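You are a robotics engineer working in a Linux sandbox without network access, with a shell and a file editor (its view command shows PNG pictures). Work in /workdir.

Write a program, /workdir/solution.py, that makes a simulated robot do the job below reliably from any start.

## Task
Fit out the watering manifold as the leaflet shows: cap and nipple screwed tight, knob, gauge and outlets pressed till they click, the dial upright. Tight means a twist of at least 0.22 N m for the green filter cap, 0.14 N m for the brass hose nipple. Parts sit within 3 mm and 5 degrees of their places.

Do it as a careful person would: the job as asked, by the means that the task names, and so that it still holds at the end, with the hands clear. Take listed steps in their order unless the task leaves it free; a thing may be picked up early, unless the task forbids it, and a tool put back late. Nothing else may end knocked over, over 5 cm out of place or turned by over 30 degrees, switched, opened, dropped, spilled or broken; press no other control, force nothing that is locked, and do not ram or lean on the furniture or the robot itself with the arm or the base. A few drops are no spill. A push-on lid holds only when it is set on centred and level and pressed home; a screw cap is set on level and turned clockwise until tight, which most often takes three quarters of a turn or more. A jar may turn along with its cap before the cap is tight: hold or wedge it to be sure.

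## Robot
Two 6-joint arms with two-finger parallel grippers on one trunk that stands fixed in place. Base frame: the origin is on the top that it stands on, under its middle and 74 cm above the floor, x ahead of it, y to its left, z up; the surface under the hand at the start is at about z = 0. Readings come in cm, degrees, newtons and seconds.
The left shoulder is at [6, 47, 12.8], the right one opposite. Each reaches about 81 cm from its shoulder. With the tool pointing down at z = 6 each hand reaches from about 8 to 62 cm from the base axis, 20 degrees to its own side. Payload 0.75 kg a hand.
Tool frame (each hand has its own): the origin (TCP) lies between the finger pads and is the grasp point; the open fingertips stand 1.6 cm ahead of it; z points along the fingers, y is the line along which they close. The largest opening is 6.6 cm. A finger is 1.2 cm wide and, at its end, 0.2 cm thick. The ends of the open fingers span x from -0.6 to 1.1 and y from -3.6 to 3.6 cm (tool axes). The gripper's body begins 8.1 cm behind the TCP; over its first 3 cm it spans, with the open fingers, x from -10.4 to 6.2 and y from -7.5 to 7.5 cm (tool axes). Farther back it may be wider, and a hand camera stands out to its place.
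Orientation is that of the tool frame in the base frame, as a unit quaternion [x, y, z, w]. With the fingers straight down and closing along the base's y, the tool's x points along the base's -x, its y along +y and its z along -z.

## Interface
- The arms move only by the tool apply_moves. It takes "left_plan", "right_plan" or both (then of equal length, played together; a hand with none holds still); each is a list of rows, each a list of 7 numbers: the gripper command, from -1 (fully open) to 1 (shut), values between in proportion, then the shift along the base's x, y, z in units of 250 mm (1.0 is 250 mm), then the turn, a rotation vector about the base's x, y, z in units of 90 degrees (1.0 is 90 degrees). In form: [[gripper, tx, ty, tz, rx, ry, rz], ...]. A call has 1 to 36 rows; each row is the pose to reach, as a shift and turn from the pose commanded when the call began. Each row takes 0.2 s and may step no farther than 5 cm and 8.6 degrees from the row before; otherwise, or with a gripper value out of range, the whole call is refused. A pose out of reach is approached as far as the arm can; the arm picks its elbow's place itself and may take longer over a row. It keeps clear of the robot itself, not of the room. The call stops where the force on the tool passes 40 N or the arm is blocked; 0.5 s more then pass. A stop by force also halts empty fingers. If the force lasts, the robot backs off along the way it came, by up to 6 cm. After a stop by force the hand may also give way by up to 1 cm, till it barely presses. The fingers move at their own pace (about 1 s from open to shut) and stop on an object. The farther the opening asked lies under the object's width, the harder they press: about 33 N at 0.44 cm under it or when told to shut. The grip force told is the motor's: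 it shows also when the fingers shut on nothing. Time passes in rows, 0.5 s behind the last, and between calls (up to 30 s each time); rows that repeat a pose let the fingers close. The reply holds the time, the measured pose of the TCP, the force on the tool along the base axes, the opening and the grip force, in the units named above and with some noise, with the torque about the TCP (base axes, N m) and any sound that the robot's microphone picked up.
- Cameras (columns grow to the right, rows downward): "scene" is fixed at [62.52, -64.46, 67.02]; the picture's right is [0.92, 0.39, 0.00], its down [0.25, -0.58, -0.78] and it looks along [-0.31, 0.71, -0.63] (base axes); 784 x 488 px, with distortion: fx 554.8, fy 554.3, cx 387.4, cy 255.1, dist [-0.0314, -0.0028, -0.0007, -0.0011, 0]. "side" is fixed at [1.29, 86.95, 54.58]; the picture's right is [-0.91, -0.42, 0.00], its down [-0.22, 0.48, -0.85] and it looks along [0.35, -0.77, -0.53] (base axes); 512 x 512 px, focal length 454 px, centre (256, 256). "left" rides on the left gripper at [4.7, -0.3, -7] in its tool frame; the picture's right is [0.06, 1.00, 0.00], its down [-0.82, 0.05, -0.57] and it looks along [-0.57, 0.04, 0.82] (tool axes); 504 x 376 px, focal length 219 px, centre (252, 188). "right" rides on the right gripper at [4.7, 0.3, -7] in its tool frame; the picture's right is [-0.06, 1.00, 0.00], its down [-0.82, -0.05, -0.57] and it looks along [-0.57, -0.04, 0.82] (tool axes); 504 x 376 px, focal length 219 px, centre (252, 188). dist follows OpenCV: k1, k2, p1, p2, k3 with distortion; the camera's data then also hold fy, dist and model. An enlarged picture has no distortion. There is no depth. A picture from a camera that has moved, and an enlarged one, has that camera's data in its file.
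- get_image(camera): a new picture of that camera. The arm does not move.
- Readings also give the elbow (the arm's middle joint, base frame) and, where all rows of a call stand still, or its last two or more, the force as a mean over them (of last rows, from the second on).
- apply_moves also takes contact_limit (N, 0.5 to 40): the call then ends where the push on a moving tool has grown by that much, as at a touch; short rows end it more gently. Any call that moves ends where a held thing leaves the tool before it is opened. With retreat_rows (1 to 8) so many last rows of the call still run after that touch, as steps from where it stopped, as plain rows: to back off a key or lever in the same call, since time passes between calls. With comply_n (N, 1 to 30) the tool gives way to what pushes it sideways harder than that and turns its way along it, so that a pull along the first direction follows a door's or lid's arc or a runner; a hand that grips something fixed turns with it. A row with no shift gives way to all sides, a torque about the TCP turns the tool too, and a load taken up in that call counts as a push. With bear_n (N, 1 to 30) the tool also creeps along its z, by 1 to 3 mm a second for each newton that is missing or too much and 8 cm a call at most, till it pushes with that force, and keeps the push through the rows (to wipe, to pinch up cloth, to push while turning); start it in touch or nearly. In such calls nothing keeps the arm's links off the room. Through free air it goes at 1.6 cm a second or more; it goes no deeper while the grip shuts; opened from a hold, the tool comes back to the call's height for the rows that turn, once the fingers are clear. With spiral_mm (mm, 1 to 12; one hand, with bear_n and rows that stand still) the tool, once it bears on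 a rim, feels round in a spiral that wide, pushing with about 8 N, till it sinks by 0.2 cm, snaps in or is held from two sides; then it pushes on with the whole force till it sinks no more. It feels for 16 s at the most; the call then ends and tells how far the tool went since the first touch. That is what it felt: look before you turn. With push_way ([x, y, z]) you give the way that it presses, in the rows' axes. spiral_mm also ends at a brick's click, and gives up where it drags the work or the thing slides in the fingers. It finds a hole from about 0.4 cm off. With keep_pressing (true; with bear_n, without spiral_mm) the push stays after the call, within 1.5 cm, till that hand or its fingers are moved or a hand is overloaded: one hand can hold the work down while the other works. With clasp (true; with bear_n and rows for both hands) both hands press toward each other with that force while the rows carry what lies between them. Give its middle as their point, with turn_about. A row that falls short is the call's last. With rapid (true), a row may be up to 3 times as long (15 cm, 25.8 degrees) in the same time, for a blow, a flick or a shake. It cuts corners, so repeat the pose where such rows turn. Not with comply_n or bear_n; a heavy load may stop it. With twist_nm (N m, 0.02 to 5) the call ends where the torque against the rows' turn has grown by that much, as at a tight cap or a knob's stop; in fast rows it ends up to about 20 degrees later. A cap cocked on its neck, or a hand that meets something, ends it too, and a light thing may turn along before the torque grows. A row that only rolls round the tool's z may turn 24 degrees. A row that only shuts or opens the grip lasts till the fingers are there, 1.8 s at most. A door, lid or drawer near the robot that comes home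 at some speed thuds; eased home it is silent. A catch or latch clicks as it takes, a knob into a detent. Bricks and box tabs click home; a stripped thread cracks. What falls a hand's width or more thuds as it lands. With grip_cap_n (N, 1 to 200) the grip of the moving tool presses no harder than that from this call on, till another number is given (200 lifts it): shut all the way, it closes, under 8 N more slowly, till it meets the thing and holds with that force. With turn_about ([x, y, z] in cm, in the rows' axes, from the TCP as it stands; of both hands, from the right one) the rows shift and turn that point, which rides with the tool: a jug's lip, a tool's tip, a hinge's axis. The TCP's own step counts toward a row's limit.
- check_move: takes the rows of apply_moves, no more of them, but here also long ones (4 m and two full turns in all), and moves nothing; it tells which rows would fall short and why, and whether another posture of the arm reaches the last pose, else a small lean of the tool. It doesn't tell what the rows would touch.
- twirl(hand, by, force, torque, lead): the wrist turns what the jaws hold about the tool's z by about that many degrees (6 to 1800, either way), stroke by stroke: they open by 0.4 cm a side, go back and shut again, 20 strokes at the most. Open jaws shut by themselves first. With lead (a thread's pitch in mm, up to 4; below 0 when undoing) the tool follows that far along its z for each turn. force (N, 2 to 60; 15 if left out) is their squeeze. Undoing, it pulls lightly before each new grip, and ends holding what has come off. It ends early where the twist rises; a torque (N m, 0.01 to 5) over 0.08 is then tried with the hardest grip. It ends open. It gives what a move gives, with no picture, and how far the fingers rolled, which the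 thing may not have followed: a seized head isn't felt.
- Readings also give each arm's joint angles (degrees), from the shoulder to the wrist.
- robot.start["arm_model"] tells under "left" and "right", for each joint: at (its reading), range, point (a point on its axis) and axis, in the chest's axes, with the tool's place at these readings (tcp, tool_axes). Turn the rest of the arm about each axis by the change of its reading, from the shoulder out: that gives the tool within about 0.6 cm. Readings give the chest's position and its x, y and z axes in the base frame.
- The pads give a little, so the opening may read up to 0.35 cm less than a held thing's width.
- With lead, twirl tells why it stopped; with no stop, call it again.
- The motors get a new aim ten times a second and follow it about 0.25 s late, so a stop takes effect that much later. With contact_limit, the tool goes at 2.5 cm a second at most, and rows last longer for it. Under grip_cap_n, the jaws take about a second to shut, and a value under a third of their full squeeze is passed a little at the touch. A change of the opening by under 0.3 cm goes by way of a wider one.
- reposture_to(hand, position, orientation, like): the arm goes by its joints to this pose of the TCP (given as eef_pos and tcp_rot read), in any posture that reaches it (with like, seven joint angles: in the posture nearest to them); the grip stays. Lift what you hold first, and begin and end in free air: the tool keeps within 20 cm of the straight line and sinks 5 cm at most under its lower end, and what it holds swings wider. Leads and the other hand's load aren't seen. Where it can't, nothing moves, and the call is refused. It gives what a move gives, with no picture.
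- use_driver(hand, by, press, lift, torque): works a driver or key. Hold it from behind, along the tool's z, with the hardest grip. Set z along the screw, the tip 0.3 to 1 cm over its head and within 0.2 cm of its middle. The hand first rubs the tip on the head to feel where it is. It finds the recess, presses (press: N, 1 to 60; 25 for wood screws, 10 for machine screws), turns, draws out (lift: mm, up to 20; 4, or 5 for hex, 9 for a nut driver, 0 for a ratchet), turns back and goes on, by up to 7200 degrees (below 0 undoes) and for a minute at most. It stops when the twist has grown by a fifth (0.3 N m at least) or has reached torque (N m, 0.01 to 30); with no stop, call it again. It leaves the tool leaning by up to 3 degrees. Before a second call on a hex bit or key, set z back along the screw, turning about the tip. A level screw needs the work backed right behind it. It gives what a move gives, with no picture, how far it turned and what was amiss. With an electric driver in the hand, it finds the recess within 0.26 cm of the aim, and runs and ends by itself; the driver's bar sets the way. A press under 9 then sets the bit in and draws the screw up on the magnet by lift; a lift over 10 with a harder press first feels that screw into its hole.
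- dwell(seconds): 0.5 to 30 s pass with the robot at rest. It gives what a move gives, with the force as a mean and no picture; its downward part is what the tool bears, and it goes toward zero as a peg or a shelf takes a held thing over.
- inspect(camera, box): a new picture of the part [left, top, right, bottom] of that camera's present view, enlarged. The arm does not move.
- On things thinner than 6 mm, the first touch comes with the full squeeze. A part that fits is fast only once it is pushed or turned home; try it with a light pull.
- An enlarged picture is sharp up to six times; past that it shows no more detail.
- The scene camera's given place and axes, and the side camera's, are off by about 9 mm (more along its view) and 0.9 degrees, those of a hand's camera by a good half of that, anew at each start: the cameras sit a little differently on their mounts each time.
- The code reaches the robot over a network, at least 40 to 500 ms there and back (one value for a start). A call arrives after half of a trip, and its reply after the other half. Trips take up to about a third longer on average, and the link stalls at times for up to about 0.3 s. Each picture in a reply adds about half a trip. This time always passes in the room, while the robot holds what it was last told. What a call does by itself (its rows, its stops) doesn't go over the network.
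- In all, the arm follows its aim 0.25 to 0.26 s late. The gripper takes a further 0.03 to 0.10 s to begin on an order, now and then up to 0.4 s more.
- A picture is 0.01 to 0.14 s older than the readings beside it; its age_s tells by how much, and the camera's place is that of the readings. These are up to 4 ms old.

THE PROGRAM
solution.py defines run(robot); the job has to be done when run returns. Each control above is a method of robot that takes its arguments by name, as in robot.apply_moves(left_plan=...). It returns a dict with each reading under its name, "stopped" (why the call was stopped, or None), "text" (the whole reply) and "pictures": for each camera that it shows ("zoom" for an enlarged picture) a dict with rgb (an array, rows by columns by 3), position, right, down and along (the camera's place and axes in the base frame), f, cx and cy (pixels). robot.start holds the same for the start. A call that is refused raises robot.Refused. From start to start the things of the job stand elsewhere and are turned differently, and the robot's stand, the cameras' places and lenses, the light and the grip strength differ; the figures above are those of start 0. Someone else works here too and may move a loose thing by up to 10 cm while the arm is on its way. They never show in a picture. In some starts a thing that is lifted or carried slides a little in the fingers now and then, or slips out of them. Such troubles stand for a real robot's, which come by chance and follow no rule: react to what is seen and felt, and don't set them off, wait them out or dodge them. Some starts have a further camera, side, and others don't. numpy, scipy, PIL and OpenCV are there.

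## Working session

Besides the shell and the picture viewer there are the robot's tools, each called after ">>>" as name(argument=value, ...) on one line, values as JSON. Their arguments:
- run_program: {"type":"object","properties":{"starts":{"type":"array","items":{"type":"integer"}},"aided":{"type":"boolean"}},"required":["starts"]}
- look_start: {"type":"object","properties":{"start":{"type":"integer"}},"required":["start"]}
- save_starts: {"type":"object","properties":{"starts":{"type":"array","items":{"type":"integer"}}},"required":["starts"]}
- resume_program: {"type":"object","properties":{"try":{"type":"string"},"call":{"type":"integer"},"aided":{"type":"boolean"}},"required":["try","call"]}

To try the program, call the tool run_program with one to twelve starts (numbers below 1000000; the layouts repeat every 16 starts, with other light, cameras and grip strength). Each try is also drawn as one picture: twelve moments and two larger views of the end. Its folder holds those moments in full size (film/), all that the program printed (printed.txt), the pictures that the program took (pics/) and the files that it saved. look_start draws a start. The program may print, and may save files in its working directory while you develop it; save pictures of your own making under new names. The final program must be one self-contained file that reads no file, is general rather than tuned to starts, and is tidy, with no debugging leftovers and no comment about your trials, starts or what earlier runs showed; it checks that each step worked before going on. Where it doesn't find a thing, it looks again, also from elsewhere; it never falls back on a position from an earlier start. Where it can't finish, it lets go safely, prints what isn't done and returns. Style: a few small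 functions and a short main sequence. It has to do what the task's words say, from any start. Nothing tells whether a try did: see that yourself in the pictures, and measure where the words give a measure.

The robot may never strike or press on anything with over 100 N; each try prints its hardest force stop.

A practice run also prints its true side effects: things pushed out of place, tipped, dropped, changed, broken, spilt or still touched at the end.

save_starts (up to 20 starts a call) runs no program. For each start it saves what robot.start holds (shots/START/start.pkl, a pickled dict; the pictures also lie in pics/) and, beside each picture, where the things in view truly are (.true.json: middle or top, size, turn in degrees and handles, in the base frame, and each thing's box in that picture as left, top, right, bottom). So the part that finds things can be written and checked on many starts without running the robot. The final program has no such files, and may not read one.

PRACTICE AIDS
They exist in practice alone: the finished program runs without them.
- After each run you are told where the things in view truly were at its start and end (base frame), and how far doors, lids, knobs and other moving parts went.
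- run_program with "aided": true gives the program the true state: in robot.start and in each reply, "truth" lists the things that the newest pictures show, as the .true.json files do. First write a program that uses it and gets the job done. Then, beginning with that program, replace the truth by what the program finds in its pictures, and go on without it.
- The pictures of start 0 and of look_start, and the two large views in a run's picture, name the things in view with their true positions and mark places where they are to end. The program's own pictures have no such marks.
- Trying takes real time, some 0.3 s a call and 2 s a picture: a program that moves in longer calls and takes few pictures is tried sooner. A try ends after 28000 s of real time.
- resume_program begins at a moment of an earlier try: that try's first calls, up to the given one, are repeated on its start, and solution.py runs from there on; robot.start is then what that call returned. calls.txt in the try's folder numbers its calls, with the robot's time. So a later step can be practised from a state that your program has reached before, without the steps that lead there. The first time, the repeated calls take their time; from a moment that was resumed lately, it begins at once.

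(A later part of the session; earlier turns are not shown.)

```bash
cd /workdir/dev; cat src/c_arm.py src/d_calib.py
```

```text
# ---------------------------------------------------------------- the arms

# A finger in the tool frame, y counted from its inner face: its outline seen from the side, and its edges
# as the hand camera sees them.
PAD = np.array([(-2.44, 0, -5), (-.11, 0, 1.61), (.89, 0, 1.61), (1.84, 0, -3.2)])
FINGER_EDGES = np.array([[(.89, .15, 1.61), (1.4, 1.31, -.97)], [(.89, 0, 1.61), (-.11, 0, 1.61)],
                         [(-.11, 0, 1.61), (-1.28, .32, -1.7)]])
FINGER_HULL = np.array([(-.15, -.03, 1.66), (.93, -.03, 1.66), (.93, .25, 1.66), (2.05, 2.7, -3.6), (-2.6, .6, -5.2),
                        (-2.6, 4, -5.2), (1.5, 4.5, -5)])


def both_fingers(points, width):
    return [(points + [0, width / 2, 0]) * [1, side, 1] for side in (1, -1)]


class Arm:
    """One arm: its kinematics, its calibration and its moves. Poses given to it and by it are true ones."""

    def __init__(self, link, name):
        self.link, self.name, self.side = link, name, 1 if name == 'left' else -1
        model = link.reading['arm_model'][name]
        shoulder, elbow, wrist = np.array(model['point'])[[1, 3, 5]]
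        self.shoulder = shoulder + [0, 0, link.reading['chest position'][2]]
        self.lengths = norm(elbow - shoulder), norm(wrist - elbow), norm(model['tcp'] - wrist)
        self.limits = radians(np.array(model['range'])[[0, 1, 3, 4, 5, 6]])
        self.limits[1:3] += (self.solve(self.read_pose())[1:3] - radians(model['at'])[[1, 3]])[:, None]
        self.limits[[3, 4], 0], self.limits[3, 1] = radians([-100, 18]), radians(100)
        self.design_mount = self.mount = inv(self.read_pose()) @ camera_pose(link.reading['pictures'][name])
        self.offsets = np.zeros(6)
        self.opening = 6.6

    def forward(self, joints):
        waist, shoulder, elbow, twist, bend, roll = joints
        upper = turn(waist * Z) @ turn(shoulder * Y)
        fore = upper @ turn(elbow * Y)
        hand = fore @ turn(twist * Z) @ turn(bend * Y) @ turn(roll * Z)
        return pose(hand, self.shoulder + np.c_[upper[:, 2], fore[:, 2], hand[:, 2]] @ self.lengths)

    def solve(self, tool):
        """The joint angles for a tool pose; the arm is stretched out where it does not reach."""
        upper, fore, hand = self.lengths
        x, y, z = tool[:3, 3] - hand * tool[:3, 2] - self.shoulder
        elbow = np.arccos(np.clip((x * x + y * y + z * z - upper ** 2 - fore ** 2) / (2 * upper * fore), -1, 1))
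        shoulder = np.arctan2(np.hypot(x, y), z) - np.arctan2(fore * np.sin(elbow), upper + fore * np.cos(elbow))
        waist = np.arctan2(y, x)
        wrist = (turn(waist * Z) @ turn((shoulder + elbow) * Y)).T @ tool[:3, :3]
        return np.array([waist, shoulder, elbow, np.arctan2(wrist[1, 2], wrist[0, 2]),
                         np.arccos(np.clip(wrist[2, 2], -1, 1)), np.arctan2(wrist[2, 1], -wrist[2, 0])])

    def slack(self, tool):
        """How far the pose keeps the joints from their ends and from a straight elbow; negative beyond them."""
        joints = self.solve(tool)
        return min(joints[2] - radians(20), *(joints - self.limits[:, 0]), *(self.limits[:, 1] - radians(4) - joints),
                   joints[5] - self.limits[5, 0] - radians(4))

    def read_pose(self):
        reading = self.link.reading
        return pose(Rotation.from_quat(reading[self.name + '_tcp_rot']).as_matrix(), reading[self.name + '_eef_pos'])

    @property
    def tool(self):
        return self.forward(self.solve(self.read_pose()) + self.offsets)

    @property
    def width(self):
        return self.link.reading[self.name + '_width']

    def play(self, steps, tool='apply_moves', **options):
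        """Run rows given as turns and shifts from the pose last commanded."""
        rows = [[float(v) for v in (1 - self.opening / 3.3, *step[3:] / 25, *step[:3] / radians(90))] for step in steps]
        return self.link.call(tool, **{self.name + '_plan': rows}, **options)

    def follow(self, tools, **options):
        """Pass through tool poses, one a row."""
        for k in range(0, len(tools), 36):
            start = self.read_pose()
            steps = [step_between(start, self.forward(self.solve(tool) - self.offsets)) for tool in tools[k:k + 36]]
            reply = self.play(steps, **options)
            if reply.get('stopped'):
                break
        return reply

    def glide(self, goal, pace=2., **options):
        """Go straight to a tool pose, `pace` cm a row."""
        start = self.tool
        step = step_between(start, goal)
        count = int(np.ceil(max(norm(step[3:]) / pace, norm(step[:3]) / radians(7), .5)))
        return self.follow([nudged(start, step * (k + 1) / count) for k in range(count)], **options)

    def ease(self, goal, point, gain=1):
        """Back off and ease in to where `point` (tool frame) is at the goal pose.

        The joints stick, but they come to rest alike when they arrive alike, and then go on straight down.
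        """
        tool = self.tool
        miss = np.r_[step_between(tool, goal)[:3], put(goal, point) - put(tool, point)] * gain
        back = np.r_[radians(3) * unit((tool[:3, 3] - self.shoulder) * [1, 1, 0]), 2.5 * Z]
        count = int(max(norm((miss + back)[3:]) / 3, norm((miss + back)[:3]) / radians(6))) + 1
        steps = [*np.linspace(0, miss + back, count + 1)[1:], *(miss + k * back for k in (1, .6, .25, .08, 0))]
        self.demand(self.play([step - np.r_[0, 0, 0, np.cross(step[:3], tool[:3, :3] @ point)] for step in steps]))

    def settle(self, goal, point, across=.08):
        """Ease in again and again till `point` is where it would be at the goal pose."""
        for gain in (1, 1, .7, .7, .7):
            miss = put(goal, point) - put(self.tool, point)
            if norm(miss[:2]) < across and abs(miss[2]) < .25:
                break
            self.ease(goal, point, gain)

    def sink(self, depth, pace=.5, **options):
        """Go straight down from the pose last commanded; up for a negative depth."""
        count = int(abs(depth) / pace) + 1
        return self.play([np.r_[0, 0, 0, -depth * Z] * (k + 1) / count for k in range(count)], **options)

    def bear(self, force, rows=6, **options):
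        return self.play([np.zeros(6)] * rows, bear_n=force, push_way=[0, 0, -1], **options)

    def demand(self, reply):
        if reply['stopped']:
            raise Trouble(f'the {self.name} arm was stopped: {reply["stopped"]}')

    def grip(self, opening, **options):
        self.opening = float(np.clip(opening, 0, 6.6))
        return self.play([np.zeros(6)], **options)

    def look(self, point=None, span=0):
        """A picture: the whole view, or enlarged to about `span` cm around a point."""
        if point is None:
            return Picture(self.link.call('get_image', camera=self.name)['pictures'][self.name], self)
        lens = self.link.lenses[self.name]
        size = np.array(lens['rgb'].shape[1::-1])
        x, y, depth = put(inv(self.tool @ self.mount), point)
        half = size / 2 / np.clip(size[1] * depth / lens['f'] / span, 1.2, 6)
        middle = np.clip(np.array([x, y]) / depth * lens['f'] + [lens['cx'], lens['cy']], half, size - half)
        box = [int(v) for v in (*middle - half, *middle + half)]
        return Picture(self.link.call('inspect', camera=self.name, box=box)['pictures']['zoom'], self)


class Link:
    """The robot, with its latest readings."""

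    def __init__(self, robot):
        self.robot, self.reading, self.lenses = robot, robot.start, robot.start['pictures']

    def call(self, name, **arguments):
        try:
            reply = getattr(self.robot, name)(**arguments)
        except self.robot.Refused as refusal:
            raise Trouble(f'{name} was refused: {refusal}')
        if 'left_eef_pos' in reply:
            self.reading = reply
        return reply


def joint_path(arm, tools, pace=1.):
    """Rows that lead through the tool poses with the joints moving evenly, easing off at the end."""
    corners = [arm.solve(tool) for tool in tools]
    joints = np.vstack([np.linspace(a, b, 12, endpoint=False) for a, b in zip(corners, corners[1:])] + corners[-1:])
    poses = [arm.forward(q) for q in joints]
    steps = np.array([step_between(a, b) for a, b in zip(poses, poses[1:])])
    rows = np.maximum(norm(steps[:, 3:], axis=1) / 4.2, norm(steps[:, :3], axis=1) / radians(7.8))
    rows = np.r_[0, np.cumsum(rows)] / pace
    marks = np.r_[np.linspace(0, max(rows[-1] - .6, 0), int(rows[-1] + .4) + 1)[1:], max(rows[-1] - .15, 0), rows[-1]]
    return [arm.forward([np.interp(mark, rows, column) for column in joints.T]) for mark in marks]


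# ---------------------------------------------------------------- calibration

class Calibration:
    """The manifold's pose, the arms' joint offsets and the cameras' mounts, from all sightings so far."""

    DOUBT = np.r_[np.tile(np.r_[radians([1.5, .7, .7, 4, 4, 4]), radians([.6] * 3), [.6] * 3], 2), 1, 50, 50, .3]

    def __init__(self, arms):
        self.arms, self.values = arms, np.zeros(28)
        self.sightings, self.fingers = {}, []
        self.guess = self.manifold = None

    def adopt(self, values):
        for arm, own in zip(self.arms, values[:24].reshape(2, 12)):
            arm.offsets, arm.mount = own[:6], nudged(arm.design_mount, own[6:])
        if self.guess is not None:
            self.manifold = nudged(self.guess, np.r_[0, 0, values[24:]])

    def miss(self, picture):
        """How far a sighting is from what the calibration predicts, in units of its own uncertainty."""
        arm, (seen, anchor, weight, _) = picture.arm, self.sightings[picture]
        camera = arm.forward(picture.joints + arm.offsets) @ arm.mount
        return weight @ step_between(camera @ seen @ anchor, self.manifold @ anchor)

    def misfit(self, values):
        self.adopt(values)
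        misses = [self.miss(picture) for picture in self.sightings]
        misses += [weight @ step_between(arm.mount @ seen, np.eye(4)) for arm, seen, weight in self.fingers]
        return np.concatenate([values / self.DOUBT] + [miss / (1 + miss @ miss / 40) ** .35 for miss in misses])

    def update(self):
        self.values = least_squares(self.misfit, self.values, x_scale=np.minimum(self.DOUBT, 1), max_nfev=8, ftol=1e-3).x
        self.adopt(self.values)

    @staticmethod
    def weight(information, transfer, noise):
        spread = transfer @ inv(information + 1e-3 * np.eye(6)) @ transfer.T + np.diag(np.repeat(noise, 3) ** 2)
        return np.linalg.cholesky(inv(spread)).T

    def note_manifold(self, picture, frame, spans, count=3000):
        """Search a picture for the manifold around a frame, and keep the best sighting of that picture."""
        picture.place()
        frame, share, information = locate(MANIFOLD, frame, [picture], spans, count)
        points, transfer = MANIFOLD.edges(picture, frame)[0], np.eye(6)
        if len(points) > 500 and share > self.sightings.get(picture, [.45])[-1]:
            if self.guess is None:
                self.guess = pose(turn(np.arctan2(frame[1, 0], frame[0, 0]) * Z), frame[:3, 3] * [1, 1, 0])
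            transfer[3:, :3] = np.cross(frame[:3, :3] @ points.mean(0), np.eye(3))
            weight = self.weight(information, transfer, (radians(.12), .03))
            self.sightings[picture] = inv(picture.camera) @ frame, pose(place=points.mean(0)), weight, share
            self.update()

    def note_fingers(self, picture):
        """Take in where a picture shows the fingertips."""
        shape = Shape([], np.vstack(both_fingers(FINGER_EDGES, picture.width)), .05)
        picture.covered[:] = 0
        frame, share, information = locate(shape, picture.tool, [picture], (.005, .005, .005, 1, 1, 1), 10000)
        if share > .6:
            weight = self.weight(information, np.kron(np.eye(2), picture.tool[:3, :3].T), (radians(.2), .015))
            self.fingers.append((picture.arm, inv(picture.camera) @ frame, weight))
            self.update()
        return share

    def agreeing(self, arm):
        return [picture for picture in self.sightings if picture.arm is arm and norm(self.miss(picture)) < 4.5]
```

```bash
cd /workdir/dev; cat src/f_room.py src/g_plan.py src/h_survey.py
```

```text
# ---------------------------------------------------------------- keeping clear

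CELL, CORNER, GRID = .25, np.array([-20., -85.]), (420, 680)
MARGINS = (.25, .5, 1, 1.75)


def cells(points):
    """Row and column of the table's grid under each point."""
    index = np.clip((np.asarray(points)[..., :2] - CORNER) / CELL + .5, 0, np.array(GRID) - 1).astype(int)
    return index[..., 0], index[..., 1]


def stamp(heights, points, radius, top):
    """Raise the height map to `top` within `radius` of the points' convex hull."""
    hull, area = cv2.convexHull(np.int32(np.c_[cells(points)][:, ::-1])), np.zeros(GRID, np.uint8)
    cv2.fillConvexPoly(area, hull, 1)
    cv2.polylines(area, [hull], True, 1, max(1, int(2 * radius / CELL + .5)))
    np.maximum(heights, area * np.float32(top), out=heights)


def surface(kind, frame=np.eye(4), count=12):
    """Points on the circles of a part's profile: one row of points for each corner of the profile."""
    angles = np.linspace(0, 2 * np.pi, count, endpoint=False)
    return put(frame, [np.c_[r * np.cos(angles), r * np.sin(angles), np.full(count, z)] for r, z in PROFILES[kind]])


def block_points(xs, ys, zs, spacing=1.3):
    """Points on the faces of a box."""
    ticks = [np.linspace(a, b, int((b - a) / spacing) + 2) for a, b in (xs, ys, zs)]
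    points = np.array(list(product(*ticks)))
    return points[((points == points.min(0)) | (points == points.max(0))).any(1)]


HAND_BODY = np.vstack([block_points((-3.8, 3.8), (-7.7, 7.7), (-11, -7.7)), block_points((3, 6.5), (-2, 2), (-8, -5.3)),
                       block_points((-10.8, 6.5), (-4, 4), (-12, -7.7), 1.7),
                       block_points((-4.5, 4.5), (-4.5, 4.5), (-23, -13), 3)])
FINGER_BODY = np.array([(-.11 - .35 * back + x * (1 + .55 * back), y * (.15 + .45 * back), 1.61 - back)
                        for back in (0, .5, 1, 1.7, 2.5, 3.5, 4.5, 6, 7.5) for x in (0, .5, 1) for y in (0, .5, 1)])


def hand_points(opening):
    return np.vstack([HAND_BODY, *both_fingers(FINGER_BODY, opening)])


class Room:
    """The heights of everything that the hands must keep off, widened by several margins."""

    def __init__(self, heights):
        kernels = [cv2.getStructuringElement(cv2.MORPH_ELLIPSE, (2 * int(m / CELL) + 1,) * 2) for m in MARGINS]
        self.heights, self.widened = heights, np.array([cv2.dilate(heights, kernel) for kernel in kernels])

    def clearance(self, points):
        """How many of the margins the points keep."""
        return int((self.widened[(slice(None), *cells(points))] <= points[:, 2]).all(1).sum())


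def fixed_heights(arms, manifold, free_to):
    """The robot, the manifold, and the leaflets and the wall, taken to rise from x = `free_to` on."""
    x = CORNER[0] + CELL * np.arange(GRID[0], dtype=np.float32)
    heights = np.repeat(np.where(x > max(67, free_to + 5), 99, np.maximum(x - free_to, 0) * 1.4)[:, None], GRID[1], 1)
    stamp(heights, [(0, 0)], 5.5, 5)
    stamp(heights, [(0, 0), (-10, 0)], 4, 99)
    for arm in arms:
        for radius, top in ((10.8, 1), (7.5, 18)):
            stamp(heights, [arm.shoulder], radius, top)
    if manifold is not None:
        stamp(heights, put(manifold, list(product((-PLATE_X, PLATE_X), (-PLATE_Y, PLATE_Y), [0]))), 0, PLATE_TOP)
        for start, end, radius in PIPES:
            stamp(heights, put(manifold, [(*start, 0), (*end, 0)]), radius, PIPE_Z + radius)
        for profile, at in UPRIGHTS:
            for radius, top in profile[1:4:2]:
                stamp(heights, put(manifold, [(*at, 0)]), radius, top)
    return heights


def raised(arm, tool, height):
    """A reachable pose at `height`, as nearly over the given one as can be."""
    outward = unit((tool[:3, 3] - arm.shoulder) * [1, 1, 0])
    poses = [shifted(tool, max(height - tool[2, 3], 0) * Z + k * outward) for k in sorted(range(-20, 11), key=abs)]
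    return next((each for each in poses if arm.slack(each) > -radians(3)), tool)


def travel(arm, goal, room, load=np.zeros((0, 3))):
    """Move to a tool pose by whichever of several ways keeps the hand and its load clearest."""
    start, points = arm.tool, np.vstack([hand_points(max(arm.width, arm.opening)), load])

    def cost(way):
        tools = joint_path(arm, way, .4)
        crowding = np.array([len(MARGINS) - room.clearance(put(tool, points) - 1.5 * Z) for tool in tools])
        return (crowding ** 2).sum() + .05 * len(tools)

    middle = pose(tool_axes(0, 0), (30, 25 * arm.side, 24))
    ways = [[start, raised(arm, start, height), *via, raised(arm, goal, height), goal]
            for via in ([], [middle]) for height in (0, 15, 20, 26)]
    arm.demand(arm.follow(joint_path(arm, min(ways, key=cost))))
    if norm(arm.tool[:3, 3] - goal[:3, 3]) > 3:
        raise Trouble(f'the {arm.name} arm did not arrive')


# ---------------------------------------------------------------- choosing grasps

# For each part: the height of the grip point, the width there, and how far the fingertips reach below it.
GRIPS = {'ring': (.26, 4.6, .2), 'screen': (4.9, 2.42, 1), 'cap': (2.8, 4.7, 1.4), 'nipple': (1.05, 2.86, .8),
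         'knob': (2.5, 3, .75), 'gauge': (2.95, 4, .8), 'plug': (2.2, 1.6, .75), 'dripper': (2.1, 1.9, .7),
         'mister': (5.7, 1.54, .8)}
SCREWED = {'cap': .22, 'nipple': .14}
YAWS = radians(np.arange(0, 360, 15))


class Part:
    """A part and where it is: the frame has its origin at the foot and z along the axis."""

    def __init__(self, kind, frame):
        self.kind, self.frame, self.seated = kind, frame, False
        self.radius, self.height = np.max(PROFILES[kind], axis=0)

    @property
    def middle(self):
        return put(self.frame, (0, 0, self.height / 2))

    @property
    def upright(self):
        return self.frame[2, 2] > np.cos(radians(6))

    @property
    def opening(self):
        return min(GRIPS[self.kind][1] + 1.3, 6.6)


def pad_point(down, depth):
    """The middle of the pad at `depth` above its lowest corner, for a direction `down` in the tool frame."""
    levels = PAD @ down
    lowest = levels.argmax()
    sides = (slice(None, lowest + 1), slice(None, lowest - 1, -1))
    return np.mean([[np.interp(levels[lowest] - depth, levels[side], c) for c in PAD[side].T] for side in sides], axis=0)


def grasp_pose(part, yaw, lean):
    """The tool pose that takes the part with the fingers closing across its axis."""
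    height, width, depth = GRIPS[part.kind]
    axis = part.frame[:3, 2]
    axes = tool_axes(yaw, lean)
    axes = turn(np.cross(axes[:, 1], unit(axes[:, 1] - (axes[:, 1] @ axis) * axis))) @ axes
    if abs(axis[2]) < .9:
        height = min(height, part.height / 2 + .4)
        depth = min(depth, put(part.frame, height * Z)[2] - surface(part.kind, part.frame)[..., 2].min() - .25)
    pad = pad_point(-axes[2], max(depth, .2))
    if part.kind in SCREWED and lean == 0:
        pad[0] = 0
    return pose(axes, put(part.frame, height * Z) - axes @ pad)


def pose_cost(arm, tool, points, room):
    """How unwelcome a tool pose is, with the approach from above; infinite where it cannot be used."""
    slack = min(arm.slack(tool), arm.slack(shifted(tool, 4 * Z)) + radians(5))
    if slack < 0:
        return np.inf
    joints = arm.solve(tool)
    crowding = (np.inf, 4, 1.5, .4, 0)[room.clearance(put(tool, points))]
    return crowding + 6 * max(0, radians(20) - slack) + .25 * abs(joints[5] - joints[0]) + .3 * abs(joints[3])


def picks(arms, part, room):
    """The usable grasps of a part where it lies: (cost, arm, yaw, lean)."""
    axis, points = part.frame[:3, 2], hand_points(part.opening)
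    yaws = YAWS if abs(axis[2]) > .97 else np.arctan2(axis[1], axis[0]) + np.array([0, np.pi])
    found = []
    for lean, yaw in product(radians([-35, -25, -12, 0, 10, 20, 30, 40, 48, 55]), yaws):
        tool = grasp_pose(part, yaw, lean)
        for arm in arms:
            cost = pose_cost(arm, tool, points, room) + lean_cost(lean)
            if cost < np.inf:
                found.append((cost, arm, yaw, lean))
    return sorted(found, key=lambda item: item[0])


def lean_cost(lean):
    return 5 * (lean - radians(8)) ** 2


def best_move(part, grasps, goals, room):
    """The cheapest grasp and goal frame with which a hand can bring the part to one of the goals."""
    points, best, tried = hand_points(GRIPS[part.kind][1] + .8), None, set()
    for cost, arm, yaw, lean in grasps:
        held = inv(grasp_pose(part, yaw, lean)) @ part.frame
        key = arm, tuple(np.round(held[:3, 2 if len(goals) > 1 else 0], 2))
        if key in tried or (best and cost > best[0]):
            continue
        tried.add(key)
        for goal in goals:
            tool = goal @ inv(held)
            total = cost + pose_cost(arm, tool, points, room) + lean_cost(np.arcsin(-tool[2, 0]))
            if total < (best[0] if best else np.inf) and tool[2, 2] < -.5:
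                best = total, arm, yaw, lean, goal
    return best


def spun(frame):
    return [frame @ pose(turn(yaw * Z)) for yaw in YAWS]


# ---------------------------------------------------------------- finding the parts

# Each colour's hue (degrees) and the contrast with its surroundings that counts as clear; white and dark have no hue.
COLOURS = {'red': (0, .4), 'orange': (-40, .2), 'yellow': (-82, .35), 'green': (-148, .2), 'blue': (125, .2),
           'white': (None, .12), 'dark': (None, -.25), 'wood': (-55, .15)}
COLOUR_OF = {'dripper': 'red', 'ring': 'orange', 'screen': 'yellow', 'nipple': 'yellow', 'cap': 'green', 'mister': 'blue',
             'gauge': 'white', 'plug': 'white', 'knob': 'dark'}
LEVELS = np.arange(.4, 6.5, .7)
VOXELS = np.stack(np.meshgrid(np.arange(0, 68, .5), np.arange(-64, 64, .5), LEVELS, indexing='ij'), -1, dtype=np.float32)


def colour_maps(picture, table_tone, window=41):
    """For each pixel and colour, from 0 to 1, how clearly it has that colour and stands out from what is around."""
    mix = np.float32([[1 / 3, 1, 0], [1 / 3, -1, -1], [1 / 3, 0, 1]])
    own = (picture.tone - table_tone) @ mix - np.float32([0, .08, .09])
    around = (np.log(cv2.medianBlur(picture.rgb, window).astype(np.float32) + 20) - table_tone) @ mix - np.float32([0, .08, .09])
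    hue, strength = np.arctan2(own[..., 2], own[..., 1]), np.hypot(own[..., 1], own[..., 2])
    maps = []
    for name, (degrees, clear) in COLOURS.items():
        if degrees is None:
            maps.append((own - around)[..., 0] / clear * (strength < .13))
        else:
            way = np.float32([0, np.cos(radians(degrees)), np.sin(radians(degrees))])
            maps.append((own - around * (name != 'wood')) @ way / clear * (np.cos(hue - radians(degrees)) > .9) * (strength > clear))
    return np.clip(np.dstack(maps) * 2 - 1, 0, 1)


def colour_votes(pictures, tones, fixtures):
    """For each voxel and colour, the share of the views that see that colour there."""
    points = VOXELS.reshape(-1, 3)
    votes, views = np.zeros((len(points), len(COLOURS)), np.float32), np.full(len(points), .3, np.float32)
    for picture in pictures:
        picture.place()
        for hull in fixtures:
            picture.cover(hull)
        offsets = points - np.float32(picture.camera[:3, 3])
        distance = norm(offsets, axis=1)
        seen = np.nonzero((distance < 60) & (-offsets[:, 2] > .4 * distance))[0]
        seen = seen[picture.shows(points[seen])]
        column, row = np.int32(picture.project(points[seen])[0] + .5).T
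        weight = np.minimum(35 / distance[seen], 1) ** 3
        votes[seen] += colour_maps(picture, tones[picture.arm])[row, column] * weight[:, None]
        views[seen] += weight
        picture.place()
    return dict(zip(COLOURS, (votes / views[:, None]).T.reshape(-1, *VOXELS.shape[:3])))


def likely_places(kind, votes):
    """Where the votes suggest a part of a kind, likeliest first: (score, middle of its coloured body)."""
    radius = np.max(PROFILES[kind], axis=0)[0]
    reach = np.hypot(*np.mgrid[-6:7, -6:7]) / 2
    stencil = np.float32((reach <= radius) & (reach >= (kind == 'ring') * 1.8))
    rim = np.float32((abs(reach - radius - .9) < .5) | (reach < (kind == 'ring') * 1.2))
    score = cv2.filter2D(votes ** 2, -1, stencil / stencil.sum() - .5 * rim / rim.sum())
    top = score.max(2)
    peaks = np.argwhere((top == cv2.dilate(top, np.ones((7, 7)))) & (top > .05))
    places = []
    for i, j in peaks:
        near = np.s_[max(i - 5, 0):i + 6, max(j - 5, 0):j + 6]
        weights = np.maximum(score[near] - .6 * top[i, j], 0)[..., None]
        places.append((top[i, j], (VOXELS[near] * weights).sum((0, 1, 2)) / weights.sum()))
    return sorted(places, key=lambda item: -item[0])


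def manifold_hulls(manifold):
    """Point sets whose convex hulls make up the manifold's pipework."""
    ring = np.array([(np.cos(a), np.sin(a), 0) for a in np.arange(8) * np.pi / 4])
    hulls = [np.vstack([ring * (profile[i][0] + .1) + (*at, z) for z in (PLATE_TOP, profile[i][1] + .1)])
             for profile, at in UPRIGHTS for i in (1, 3)]
    for start, end, radius in PIPES:
        across = ring @ np.array([np.cross(unit(np.r_[np.subtract(end, start), 0]), Z), Z, Z]) * (radius + .1)
        hulls.append(np.vstack([across + (*at, PIPE_Z) for at in (start, end)]))
    return [put(manifold, hull) for hull in hulls]


def table_tone(pictures):
    spots = VOXELS[24:90:3, 40:220:3, 0].reshape(-1, 3)
    return np.median(np.vstack([sample(p.tone, p.project(spots)[0][None])[0][p.shows(spots)] for p in pictures]), axis=0)
```

```bash
cd /workdir/dev; cat x4.py; echo ------; cat x5.py; echo ------; cat devlog.py; echo ------; cat replay.py; echo -----; cat v4.py v6.py v8.py v9.py
```

```text
def say(*a):
    print(*a, file=open('say.txt', 'a'))

SURVEY = ((14, 21, -8), (28, 21, 0), (40, 21, 4), (48, 22, 10), (49, 44, 6), (41, 44, 0), (28, 44, 0))

class Job:
    def __init__(self, robot):
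        self.link = Link(robot)
        self.arms = [Arm(self.link, 'left'), Arm(self.link, 'right')]
        self.cal = Calibration(self.arms)
        self.parts = []

    def room(self, without=None):
        free_to = max([47.5] + ([without.middle[0] + 3] if without else []))
        heights = fixed_heights(self.arms, self.cal.manifold, free_to)
        for part in self.parts:
            if part is not without:
                points = surface(part.kind, part.frame).reshape(-1, 3)
                stamp(heights, points, 0, points[:, 2].max())
        return Room(heights)

    def park(self, arm):
        goal = pose(tool_axes(0, 0), (30, 50 * arm.side, 26))
        if norm(arm.tool[:3, 3] - goal[:3, 3]) > 8:
            travel(arm, goal, self.room())

    def use(self, arm):
        self.park(self.arms[arm.side > 0])

    def calibrate(self, arm):
        s, cal = arm.side, self.cal
        self.use(arm)
        travel(arm, pose(tool_axes(0, radians(12)), (30, 10 * s, 28)), self.room())
        for w in (3., 6.6):
            arm.grip(w)
            say('fingers', round(cal.note_fingers(arm.look(put(arm.tool, (0, 0, .8)), w + 1)), 2))
        ps = [arm.look()]
        if cal.manifold is None: cal.note_manifold(ps[0], pose(place=(35, 4, 0)), (.09, .09, .3, 8, 15, 1.2), 30000)
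        else: cal.note_manifold(ps[0], cal.manifold, (.09, .09, .2, 4, 4, 1.5), 15000)
        for y, yaw, lean, d in ((0, 0, 20, 17), (0, -50, 25, 15), (3, -100, 0, 15), (10, -40, -10, 14), (5, 70, 10, 15)):
            target = put(cal.manifold, (0, y * s, 4))
            for k in range(30):
                A = tool_axes(radians(yaw * s), radians(lean))
                G = pose(A, target - d * A[:, 2] - 1.5 * A[:, 0])
                if arm.slack(G) > radians(5): break
                target = target + unit((arm.shoulder - target) * [1, 1, 0])
            travel(arm, G, self.room())
            ps.append(arm.look())
            cal.note_manifold(ps[-1], cal.manifold, (.08, .08, .1, 2.5, 2.5, 1.5), 8000)
        for p in ps:
            if p not in cal.agreeing(arm): cal.note_manifold(p, cal.manifold, (.02, .02, .02, .6, .6, .6))
        say(' '.join('%.2f/%.1f' % (cal.sightings[p][-1], norm(cal.miss(p))) if p in cal.sightings else '-' for p in ps))
        for x, y, lean in SURVEY:
            travel(arm, pose(tool_axes(0, radians(lean)), (x, y * s, 28)), self.room())
            arm.look()
        if s < 0:
            travel(arm, pose(tool_axes(radians(15), radians(35)), (36, -6, 26)), self.room())
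            arm.look(np.array([58, 0, 8.]), 34)
        v = cal.values
        say(np.degrees(v[:9]), v[9:12], '\n', np.degrees(v[12:21]), v[21:24], cal.manifold[:3, 3])
        _pk.dump((cal.guess, v), open('cal.pkl', 'wb'))


def truth_parts():
    seen = {}
    for _, _, r, _ in LOG:
        for t in r.get('truth') or []:
            seen[(t['name'], round(t['centre'][0]), round(t['centre'][1]))] = t
    parts = []
    for t in seen.values():
        kind = t['name'].split()[-1]
        if kind in PROFILES and t['tilt'] < 3:
            parts.append(Part(kind, pose(turn(radians(t['yaw']) * Z), (*t['centre'][:2], t['foot_top_z'][0]))))
    return parts


def tr(kind, near):
    T = [t for t in LOG[-1][2].get('truth') or [] if t['name'].endswith(kind)]
    if not T: return None
    t = min(T, key=lambda t: norm(np.array(t['centre'][:2]) - near[:2]))
    return 'T%s tilt %s yaw %s z%s' % (t['centre'][:2], t['tilt'], t['yaw'], t['foot_top_z'])


def brief(r, arm):
    n = arm.name
    rest = [l for l in r['text'].split('\n') if not any(k in l for k in ('left_', 'right_', 'chest', 'allow', 'truth', 'time_s')) and l.strip()]
    return 't%.0f F%s M%s w%.2f %s' % (r['time_s'], r.get(n + '_mean force', r[n + '_force']), r[n + '_moment'], r[n + '_width'], rest)


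def measure(arm, part, span=1.2):
    p = arm.look(part.middle, max(part.height, 2 * part.radius) + 4)
    W, share, H = locate(SHAPES[part.kind], part.frame, p, (.003, .003, .003, span, span, .15))
    say('measure', part.kind, round(share, 2), W[:3, 3] - part.frame[:3, 3], tr(part.kind, W[:3, 3]))
    part.frame = W
    return share


def screw(job, arm, kind, local, held, depth):
    axis = local[:3, 3]
    r = arm.bear(4, 8); say(depth(), brief(r, arm), tr(kind, axis))
    total = 0
    for stroke in range(12):
        roll = arm.solve(arm.tool)[5]
        room = np.degrees(radians(150) - roll)
        if room > 30:
            n = int(min(room, 280) // 14)
            z = arm.read_pose()[:3, 2]
            r = arm.play([np.r_[z * radians(14) * (k + 1), 0, 0, 0] for k in range(n)], bear_n=3, twist_nm=SCREWED[kind] * .6)
            total += np.degrees(arm.solve(arm.tool)[5] - roll)
            say('stroke', round(total), depth(), brief(r, arm), tr(kind, axis))
            if r['stopped']:
                for k in range(14):
                    roll = arm.solve(arm.tool)[5]
                    if roll > radians(165): break
                    z = arm.read_pose()[:3, 2]
                    r = arm.play([np.r_[z * radians(3) * (k + 1), 0, 0, 0] for k in range(2)])
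                    total += np.degrees(arm.solve(arm.tool)[5] - roll)
                    say('  more', round(total), brief(r, arm), tr(kind, axis))
                    if r[arm.name + '_moment'][2] > SCREWED[kind] * 2.2: return
                else:
                    if abs(r[arm.name + '_moment'][2]) > SCREWED[kind]: return
        foot = (arm.tool @ held)[:3, 3]
        arm.grip(GRIPS[kind][1] + 1.2)
        roll = arm.solve(arm.tool)[5]
        n = int((roll - radians(-140)) // radians(22))
        z = arm.read_pose()[:3, 2]
        arm.play([np.r_[-z * radians(22) * (k + 1), 0, 0, 0] for k in range(n)])
        d0 = depth()
        arm.grip(0)
        say('regrip', d0, depth(), np.degrees(arm.tool[:2, 2]))


def run(robot):
    job = Job(robot)
    for arm in job.arms:
        job.calibrate(arm)
    job.parts = truth_parts()
    todo = [('ring', 0, FILTER_Y, 5.2, 6.93), ('screen', 0, FILTER_Y, 3.3, 6.93), ('cap', 0, FILTER_Y, 5.7, 9.2), ('nipple', 0, NIPPLE_Y, 4.6, 5.8),
            ('knob', 0, KNOB_Y, 4.2, 5.4), ('gauge', 0, GAUGE_Y, 4.2, 5.4), ('plug', 3, OUTLET_YS[1], 4.2, 5.4), ('plug', -3, OUTLET_YS[2], 4.2, 5.4),
            ('dripper', -3, OUTLET_YS[0], 4.2, 5.4), ('dripper', -3, OUTLET_YS[1], 4.2, 5.4), ('dripper', -3, OUTLET_YS[3], 4.2, 5.4),
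            ('mister', 3, OUTLET_YS[0], 4.2, 5.4), ('mister', 3, OUTLET_YS[2], 4.2, 5.4), ('mister', 3, OUTLET_YS[3], 4.2, 5.4)]
    for kind, x, y, z, mouth in todo:
      try:
        goal = job.cal.manifold @ pose(place=(x, y, z))
        options = []
        for part in job.parts:
            if part.kind == kind and not part.seated:
                room = job.room(part)
                g = [o for o in picks(job.arms, part, room) if kind not in SCREWED or o[3] == 0]
                m = best_move(part, g, spun(goal), room)
                if m: options.append((m, part, room))
                else: say('  none for', kind, part.frame[:3, 3], len(g))
        if not options:
            say('no plan', kind); continue
        (cost, arm, yaw, lean, goal), part, room = min(options, key=lambda o: o[0][0])
        say('\n==', kind, arm.name, round(cost, 1), np.degrees([yaw, lean]), 'call', len(LOG), job.link.reading['time_s'])
        job.use(arm)
        arm.opening = part.opening
        G = grasp_pose(part, yaw, lean)
        r = arm.follow(joint_path(arm, [arm.tool, shifted(G, 12 * Z), G])[::-3][::-1], tool='check_move')
        say('check', list(r), r['text'][:300])
        over = part.height - GRIPS[kind][0] + GRIPS[kind][2] + .6
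        travel(arm, shifted(G, (over + 4.5) * Z), room)
        if measure(arm, part, 2) < .45: part.seated = True; continue
        tip = np.array([.4, 0, 1.3])
        arm.ease(shifted(grasp_pose(part, yaw, lean), (over + 1.2) * Z), tip)
        if measure(arm, part, .5) < .45: part.seated = True; continue
        G = grasp_pose(part, yaw, lean)
        n = len(LOG); arm.settle(shifted(G, over * Z), tip, .12)
        arm.sink(put(arm.tool, tip)[2] - put(G, tip)[2])
        d = put(arm.tool, tip)[2] - put(G, tip)[2]
        if d > .08: arm.sink(d)
        say('settle', len(LOG) - n, put(arm.tool, tip) - put(G, tip), round(d, 2))
        r = arm.grip(0)
        held = inv(arm.tool) @ part.frame
        say('grip', arm.width, r[arm.name + '_finger_force'], tr(kind, G[:3, 3]))
        if arm.width < 1: arm.grip(4); arm.sink(-6); part.seated = True; continue
        arm.sink(-4, 1.5)
        travel(arm, shifted(goal, (mouth - z + 4) * Z) @ inv(held), room, surface(kind, held).reshape(-1, 3))
        local = goal
        for k in range(3):
            G = shifted(local, (mouth - z + .5) * Z) @ inv(held)
            n = len(LOG)
            if k == 0: arm.ease(shifted(G, 1.3 * Z), held[:3, 3])
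            else: arm.settle(G, held[:3, 3])
            say('settle', len(LOG) - n, put(arm.tool, held[:3, 3]) - put(G, held[:3, 3]))
            if k == 2: break
            p = arm.look(put(arm.tool @ held, (0, 0, part.height / 2 - 1)), max(11, part.height + 5))
            W, share, H = fit(SHAPES[kind], p.tool @ held, [p], (.3, .2, .1, .05), (.02, .03, .02, .3, .2, .3), p.tool[:3, :3])
            e = step_between(held, inv(p.tool) @ W); held = inv(p.tool) @ W
            p.cover(surface(kind, p.tool @ held).reshape(-1, 3))
            for q in job.parts:
                if q is not part: p.cover(surface(q.kind, q.frame).reshape(-1, 3))
            M, sh, H = fit(MANIFOLD, job.cal.manifold, [p], (.3, .2, .1, .05), (.005,) * 3 + (.2,) * 3)
            local = M @ inv(job.cal.manifold) @ goal
            say('held', round(share, 2), np.degrees(e[:3]), e[3:], 'man', round(sh, 2), (local - goal)[:3, 3], 'w', arm.width, tr(kind, goal[:3, 3]))
        if kind == 'gauge': arm.look(put(arm.tool @ held, (0, 0, 3.9)), 5)
        depth = lambda: (arm.tool @ held)[:3, 3] - local[:3, 3]
        if kind == 'ring':
            r = arm.sink(depth()[2] - .1, .3); say(depth(), brief(r, arm), tr(kind, goal[:3, 3]))
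        elif kind in SCREWED:
            if kind == 'cap': arm.sink(depth()[2] - 1.6); say(depth())
            screw(job, arm, kind, local, held, depth)
        else:
            r = arm.bear(4, 12 if kind == 'screen' else 6); say(4, depth(), brief(r, arm), tr(kind, goal[:3, 3]))
            if depth()[2] > mouth - z - .35:
                r = arm.bear(6, spiral_mm=3); say('spiral', depth(), brief(r, arm), tr(kind, goal[:3, 3]))
            for force in (8, 12, 17, 24) if kind != 'screen' else (4,):
                if r.get('heard'): break
                r = arm.bear(force, 6); say(force, depth(), brief(r, arm), tr(kind, goal[:3, 3]))
        r = arm.grip(GRIPS[kind][1] + .8)
        part.frame = local if kind != 'screen' else arm.tool @ held; part.seated = True
        r = arm.sink(-5, 1.2); say(brief(r, arm))
        measure(arm, part, .3)
      except Trouble as t:
        say('TROUBLE', t); arm.grip(4); arm.sink(-5); part.seated = True
    for arm in job.arms:
        job.park(arm)
------
def say(*a):
    print(*a, file=open('say.txt', 'a'))

SURVEY = ((16, 12, 0, -8), (20, 32, -40, -15), (31, 10, -90, 5), (34, 21, -90, 0), (34, 33, -90, 0), (34, 45, -90, 0), (32, 57, -90, 0), (45, 48, -20, 0), (47, 30, 0, 0))

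class Job:
    def __init__(self, robot):
        self.link = Link(robot)
        self.arms = [Arm(self.link, 'left'), Arm(self.link, 'right')]
        self.cal = Calibration(self.arms)
        self.parts = []

    def room(self, without=None):
        free_to = max([47.5] + ([without.middle[0] + 3] if without else []))
        heights = fixed_heights(self.arms, self.cal.manifold, free_to)
        for part in self.parts:
            if part is not without:
                points = surface(part.kind, part.frame).reshape(-1, 3)
                stamp(heights, points, 0, points[:, 2].max())
        return Room(heights)

    def park(self, arm):
        goal = pose(tool_axes(0, 0), (30, 50 * arm.side, 26))
        if norm(arm.tool[:3, 3] - goal[:3, 3]) > 8:
            travel(arm, goal, self.room())

    def use(self, arm):
        self.park(self.arms[arm.side > 0])

    def calibrate(self, arm):
        s, cal = arm.side, self.cal
        self.use(arm)
        travel(arm, pose(tool_axes(0, radians(12)), (30, 10 * s, 28)), self.room())
        for w in (3., 6.6):
            arm.grip(w)
            say('fingers', round(cal.note_fingers(arm.look(put(arm.tool, (0, 0, .8)), w + 1)), 2))
        ps = [arm.look()]
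        if cal.manifold is None: cal.note_manifold(ps[0], pose(place=(35, 4, 0)), (.09, .09, .3, 8, 15, 1.2), 30000)
        else: cal.note_manifold(ps[0], cal.manifold, (.09, .09, .2, 4, 4, 1.5), 15000)
        for y, yaw, lean, d in ((0, 0, 20, 17), (0, -50, 25, 15), (3, -100, 0, 15), (10, -40, -10, 14), (5, 70, 10, 15)):
            target = put(cal.manifold, (0, y * s, 4))
            for k in range(30):
                A = tool_axes(radians(yaw * s), radians(lean))
                G = pose(A, target - d * A[:, 2] - 1.5 * A[:, 0])
                if arm.slack(G) > radians(5): break
                target = target + unit((arm.shoulder - target) * [1, 1, 0])
            travel(arm, G, self.room())
            ps.append(arm.look())
            cal.note_manifold(ps[-1], cal.manifold, (.08, .08, .1, 2.5, 2.5, 1.5), 8000)
        for p in ps:
            if p not in cal.agreeing(arm): cal.note_manifold(p, cal.manifold, (.02, .02, .02, .6, .6, .6))
        say(' '.join('%.2f/%.1f' % (cal.sightings[p][-1], norm(cal.miss(p))) if p in cal.sightings else '-' for p in ps))
        for x, y, yaw, lean in SURVEY:
            travel(arm, pose(tool_axes(radians(yaw * s), radians(lean)), (x, y * s, 28)), self.room())
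            arm.look()
        v = cal.values
        say(np.degrees(v[:9]), v[9:12], '\n', np.degrees(v[12:21]), v[21:24], cal.manifold[:3, 3])
        _pk.dump((cal.guess, v), open('cal.pkl', 'wb'))



def run(robot):
    job = Job(robot)
    for arm in job.arms:
        job.calibrate(arm)
------


# ---- development wrapper (not part of the final program)
import pickle as _pk, time as _tm, traceback as _tb
LOG = []
_call = Link.call
def _logged(self, name, **k):
    r = _call(self, name, **k)
    LOG.append((name, k, {a: b for a, b in r.items() if a != 'pictures'}, {c: {a: b for a, b in p.items() if a != 'rgb'} for c, p in r.get('pictures', {}).items()}))
    return r
Link.call = _logged
_run = run
def run(robot):
    np.set_printoptions(precision=2, suppress=True, linewidth=200)
    LOG.append(('start', {}, {a: v for a, v in robot.start.items() if a != 'pictures'}, {c: {a: b for a, b in p.items() if a != 'rgb'} for c, p in robot.start['pictures'].items()}))
    t = _tm.time()
    try:
        _run(robot)
    except Exception:
        print(_tb.format_exc())
    finally:
        _pk.dump(LOG, open('log.pkl', 'wb'))
        print('calls', len(LOG), 'real', round(_tm.time() - t), 'cpu', round(_tm.process_time()))
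------
import os;os.environ['OMP_NUM_THREADS']='1'
from lib import *
import pickle,json,glob,time
from mont import mont
np.set_printoptions(precision=2,suppress=True,linewidth=200)
class Run:
    """pictures of an earlier try, placed by its last calibration"""
    def __init__(s,d):
        s.d=d=d if '/' in d else '/workdir/runs/'+d
        s.L=pickle.load(open(d+'/log.pkl','rb'));fs=sorted(f for f in glob.glob(d+'/pics/*.png') if '/000_' not in f)
        class R: pass
        r=R();r.start=dict(s.L[0][2]);r.start['pictures']={c:dict(p,rgb=np.zeros((376,504,3),np.uint8)) for c,p in s.L[0][3].items()}
        s.link=Link(r);s.arms=[Arm(s.link,'left'),Arm(s.link,'right')];s.cal=Calibration(s.arms)
        if os.path.exists(d+'/cal.pkl'):
            s.cal.guess,s.cal.values=pickle.load(open(d+'/cal.pkl','rb'));s.cal.adopt(s.cal.values)
        s.items=[];read=r.start;k=0
        for n,(name,kw,rep,pics) in enumerate(s.L[1:]):
            if 'left_eef_pos' in rep: read=rep
            for c,p in pics.items():
                s.items.append((fs[k] if k<len(fs) else None,kw.get('camera'),c,p,read,rep.get('truth'),n+1));k+=1
    def pic(s,i):
        f,cam,c,p,read,truth,n=s.items[i];s.link.reading=read
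        P=Picture(dict(p,rgb=cv2.imread(f)[...,::-1].copy()),s.arms[cam=='right']);P.file=f;P.truth=truth;P.kind=c;P.call=n;return P
    def find(s,num): return s.pic([i for i,t in enumerate(s.items) if f'/{num:03d}_' in t[0]][0])
def draw(pic,items,z=2,mask=False):
    im=cv2.resize(pic.rgb[...,::-1],None,fx=z,fy=z,interpolation=cv2.INTER_CUBIC)
    for shape,W in items:
        for u in pic.project(put(W,shape.edges(pic,W)[0]))[0]: cv2.circle(im,tuple(np.round(((u+.5)*z-.5)*16).astype(int)),10,(255,0,255),-1,cv2.LINE_AA,4)
    if mask: cv2.polylines(im,[c*z for c in cv2.findContours(pic.covered,cv2.RETR_LIST,cv2.CHAIN_APPROX_SIMPLE)[0]],True,(0,255,255))
    return im
def show(ims,cols=3,scale=1,labels=None): cv2.imwrite('/workdir/tmp/a.png',mont(ims,cols,scale,labels))
SURVEYS=sorted(glob.glob('/workdir/runs/017_*')+glob.glob('/workdir/runs/018_*'),key=lambda d:int(d.split('start')[1])%16)
def things(R):
    seen={}
    for _,_,r,_ in R.L:
        for t in r.get('truth') or []: seen[(t['name'],round(t['centre'][0]),round(t['centre'][1]))]=t
    return list(seen.values())
def tkind(t):
    k=t['name'].split()[-1]
    return k if k in PROFILES else None
def tframe(t): return pose(turn(radians(t['yaw'])*Z),(*t['centre'][:2],t['foot_top_z'][0]))
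def wides(R): return [R.pic(i) for i,t in enumerate(R.items) if t[2]!='zoom']
-----
from replay import *
import sys
for d in SURVEYS:
    R=Run(d); T=things(R); P=wides(R); t0=time.time()
    tones={a:table_tone([p for p in P if p.arm is a]) for a in R.arms}
    V=colour_votes(P,tones,manifold_hulls(R.cal.manifold))
    pickle.dump({k:v.astype(np.float16) for k,v in V.items()},open(f'/workdir/tmp/votes_{d[-7:]}.pkl','wb'))
    out=[]
    free=fixed_heights(R.arms,None,99)
    lf=[t for t in T if t['name']=='manifold leaflet'][0]['centre']
    for k in COLOUR_OF:
        C=[c for c in likely_places(k,V[COLOUR_OF[k]]) if free[cells(c[1])]<.5 and not (c[1][0]>lf[0]-9.5 and (abs(c[1][1]-lf[1])<21 or c[1][1]<-43))]
        tt=[np.array(t['centre']) for t in T if tkind(t)==k]
        s=''
        for t in tt:
            e=[norm(c[1][:2]-t[:2]) for c in C]; i=int(np.argmin(e)) if e else -1
            s+=' #%d:%.2f'%(i,C[i][0]) if e and e[i]<2 else ' MISS'
        f=[c[0] for c in C if min(norm(c[1][:2]-t[:2]) for t in tt)>2]
        out.append(k[:3]+s+(' (%.2f)'%f[0] if f else ''))
    print(d[-2:],' '.join(out),round(time.time()-t0,1),flush=True)
from replay import *
import sys
def best_views(P,place,n=5):
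    o=[(norm(place-p.camera[:3,3]),i) for i,p in enumerate(P) if p.shows(place+np.array([(2,2,0),(-2,2,0),(2,-2,0),(-2,-2,0),(0,0,2)])).all() and unit(p.camera[:3,3]-place)[2]>.5]
    return [P[i] for _,i in sorted(o)[:n]]
if __name__=='__main__':
  for d in SURVEYS:
    R=Run(d); T=things(R); P=wides(R); t0=time.time()
    V={k:np.float32(v) for k,v in pickle.load(open(f'/workdir/tmp/votes_{d[-7:]}.pkl','rb')).items()}
    out=[]
    free=fixed_heights(R.arms,None,99)
    lf=[t for t in T if t['name']=='manifold leaflet'][0]['centre']
    for k in COLOUR_OF:
        C=[c for c in likely_places(k,V[COLOUR_OF[k]]) if free[cells(c[1])]<.5 and not (c[1][0]>lf[0]-9.5 and (abs(c[1][1]-lf[1])<21 or c[1][1]<-43))]
        C=[c for i,c in enumerate(C) if c[0]>.3*C[0][0] and all(norm((c[1]-e[1])[:2])>1.5 for e in C[:i])][:30 if k=='plug' else 6]
        tt=[t for t in T if tkind(t)==k]; tr=[];fa=[]
        for sc,pl in C:
            ps=best_views(P,pl)
            F=[fit(SHAPES[k],pose(place=(*pl[:2],z)),ps,(.5,.35,.2,.15),(1e-3,)*3+(.5,.5,.15)) for z in (0,.8,1.8)]
            W,sh,H=max(F,key=lambda f:f[1])
            t=min(tt,key=lambda t:norm(t['centre'][:2]-pl[:2]))
            if norm(t['centre'][:2]-pl[:2])<2: tr.append('%.2f%s'%(sh,'L' if t['tilt']>5 else '' if abs(W[2,3]-t['foot_top_z'][0])<.35 else '(z%.1f)'%(W[2,3]-t['foot_top_z'][0])))
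            else: fa.append(sh)
        out.append(k[:3]+' '+' '.join(tr)+(' [%.2f]'%max(fa) if fa else ''))
    print(d[-2:],' '.join(out).replace('0.','.'),round(time.time()-t0,1),flush=True)
from replay import *
D=pickle.load(open('/workdir/tmp/dial.pkl','rb'))
face=np.array([(x,y,3.9) for x in np.arange(-1.8,1.81,.04) for y in np.arange(-1.8,1.81,.04) if np.hypot(x,y)<1.75])
o=[]
for s,p,W,yaw in D:
    tone=sample(p.tone,p.project(put(W,face))[0][None])[0]
    red=tone[:,0]-tone[:,1]; red-=np.median(red)
    G,Rr=face[red<.5*np.percentile(red,5)],face[red>.5*np.percentile(red,97.5)]
    v=G.mean(0)-Rr.mean(0)
    o.append((np.degrees(np.arctan2(v[1],v[0]))-90,norm(v),np.percentile(red,5),np.percentile(red,97.5)))
print(np.array(o).T)
from replay import *
import re
for s in (3,6,7,8,9,12):
    R=Run(f'011_start{s}'); cal=R.cal; M=cal.manifold.copy()
    calls=[(m.group(1),int(m.group(2))) for m in re.finditer(r'== (\w+).*call (\d+)',open(R.d+'/say.txt').read())]
    first=calls[0][1]; pre=[i for i,t in enumerate(R.items) if t[6]<first]
    for a in R.arms:
        own=[i for i in pre if R.items[i][1]==a.name]
        for i in own[:2]: cal.note_fingers(R.pic(i)); 
    for a in R.arms:
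        own=[i for i in pre if R.items[i][1]==a.name]
        for k,i in enumerate(own[2:8]): cal.note_manifold(R.pic(i),M,(.09,.09,.1,3,3,1.5),10000)
    for dz in (.3,.02):
        cal.DOUBT[-1]=dz; cal.update(); cal.update(); out=[]
        for kind,c in calls:
            i=[i for i,t in enumerate(R.items) if t[6]>c][1]; p=R.pic(i)
            tt=[t for t in p.truth or [] if tkind(t)==kind]
            if not tt: continue
            t=min(tt,key=lambda t:norm(t['centre'][:2]-p.tool[:2,3]))
            W,sh,H=locate(SHAPES[kind],tframe(t),[p],(.003,.003,.003,1.5,1.5,.6))
            out.append('%s%+.2f'%(kind[:2],W[2,3]-t['foot_top_z'][0]))
        print(s,dz,cal.manifold[:3,3],'cost %.0f'%(cal.misfit(cal.values)**2).sum(),' '.join(out).replace('0.','.'),flush=True)
    cal.DOUBT[-1]=.3
```

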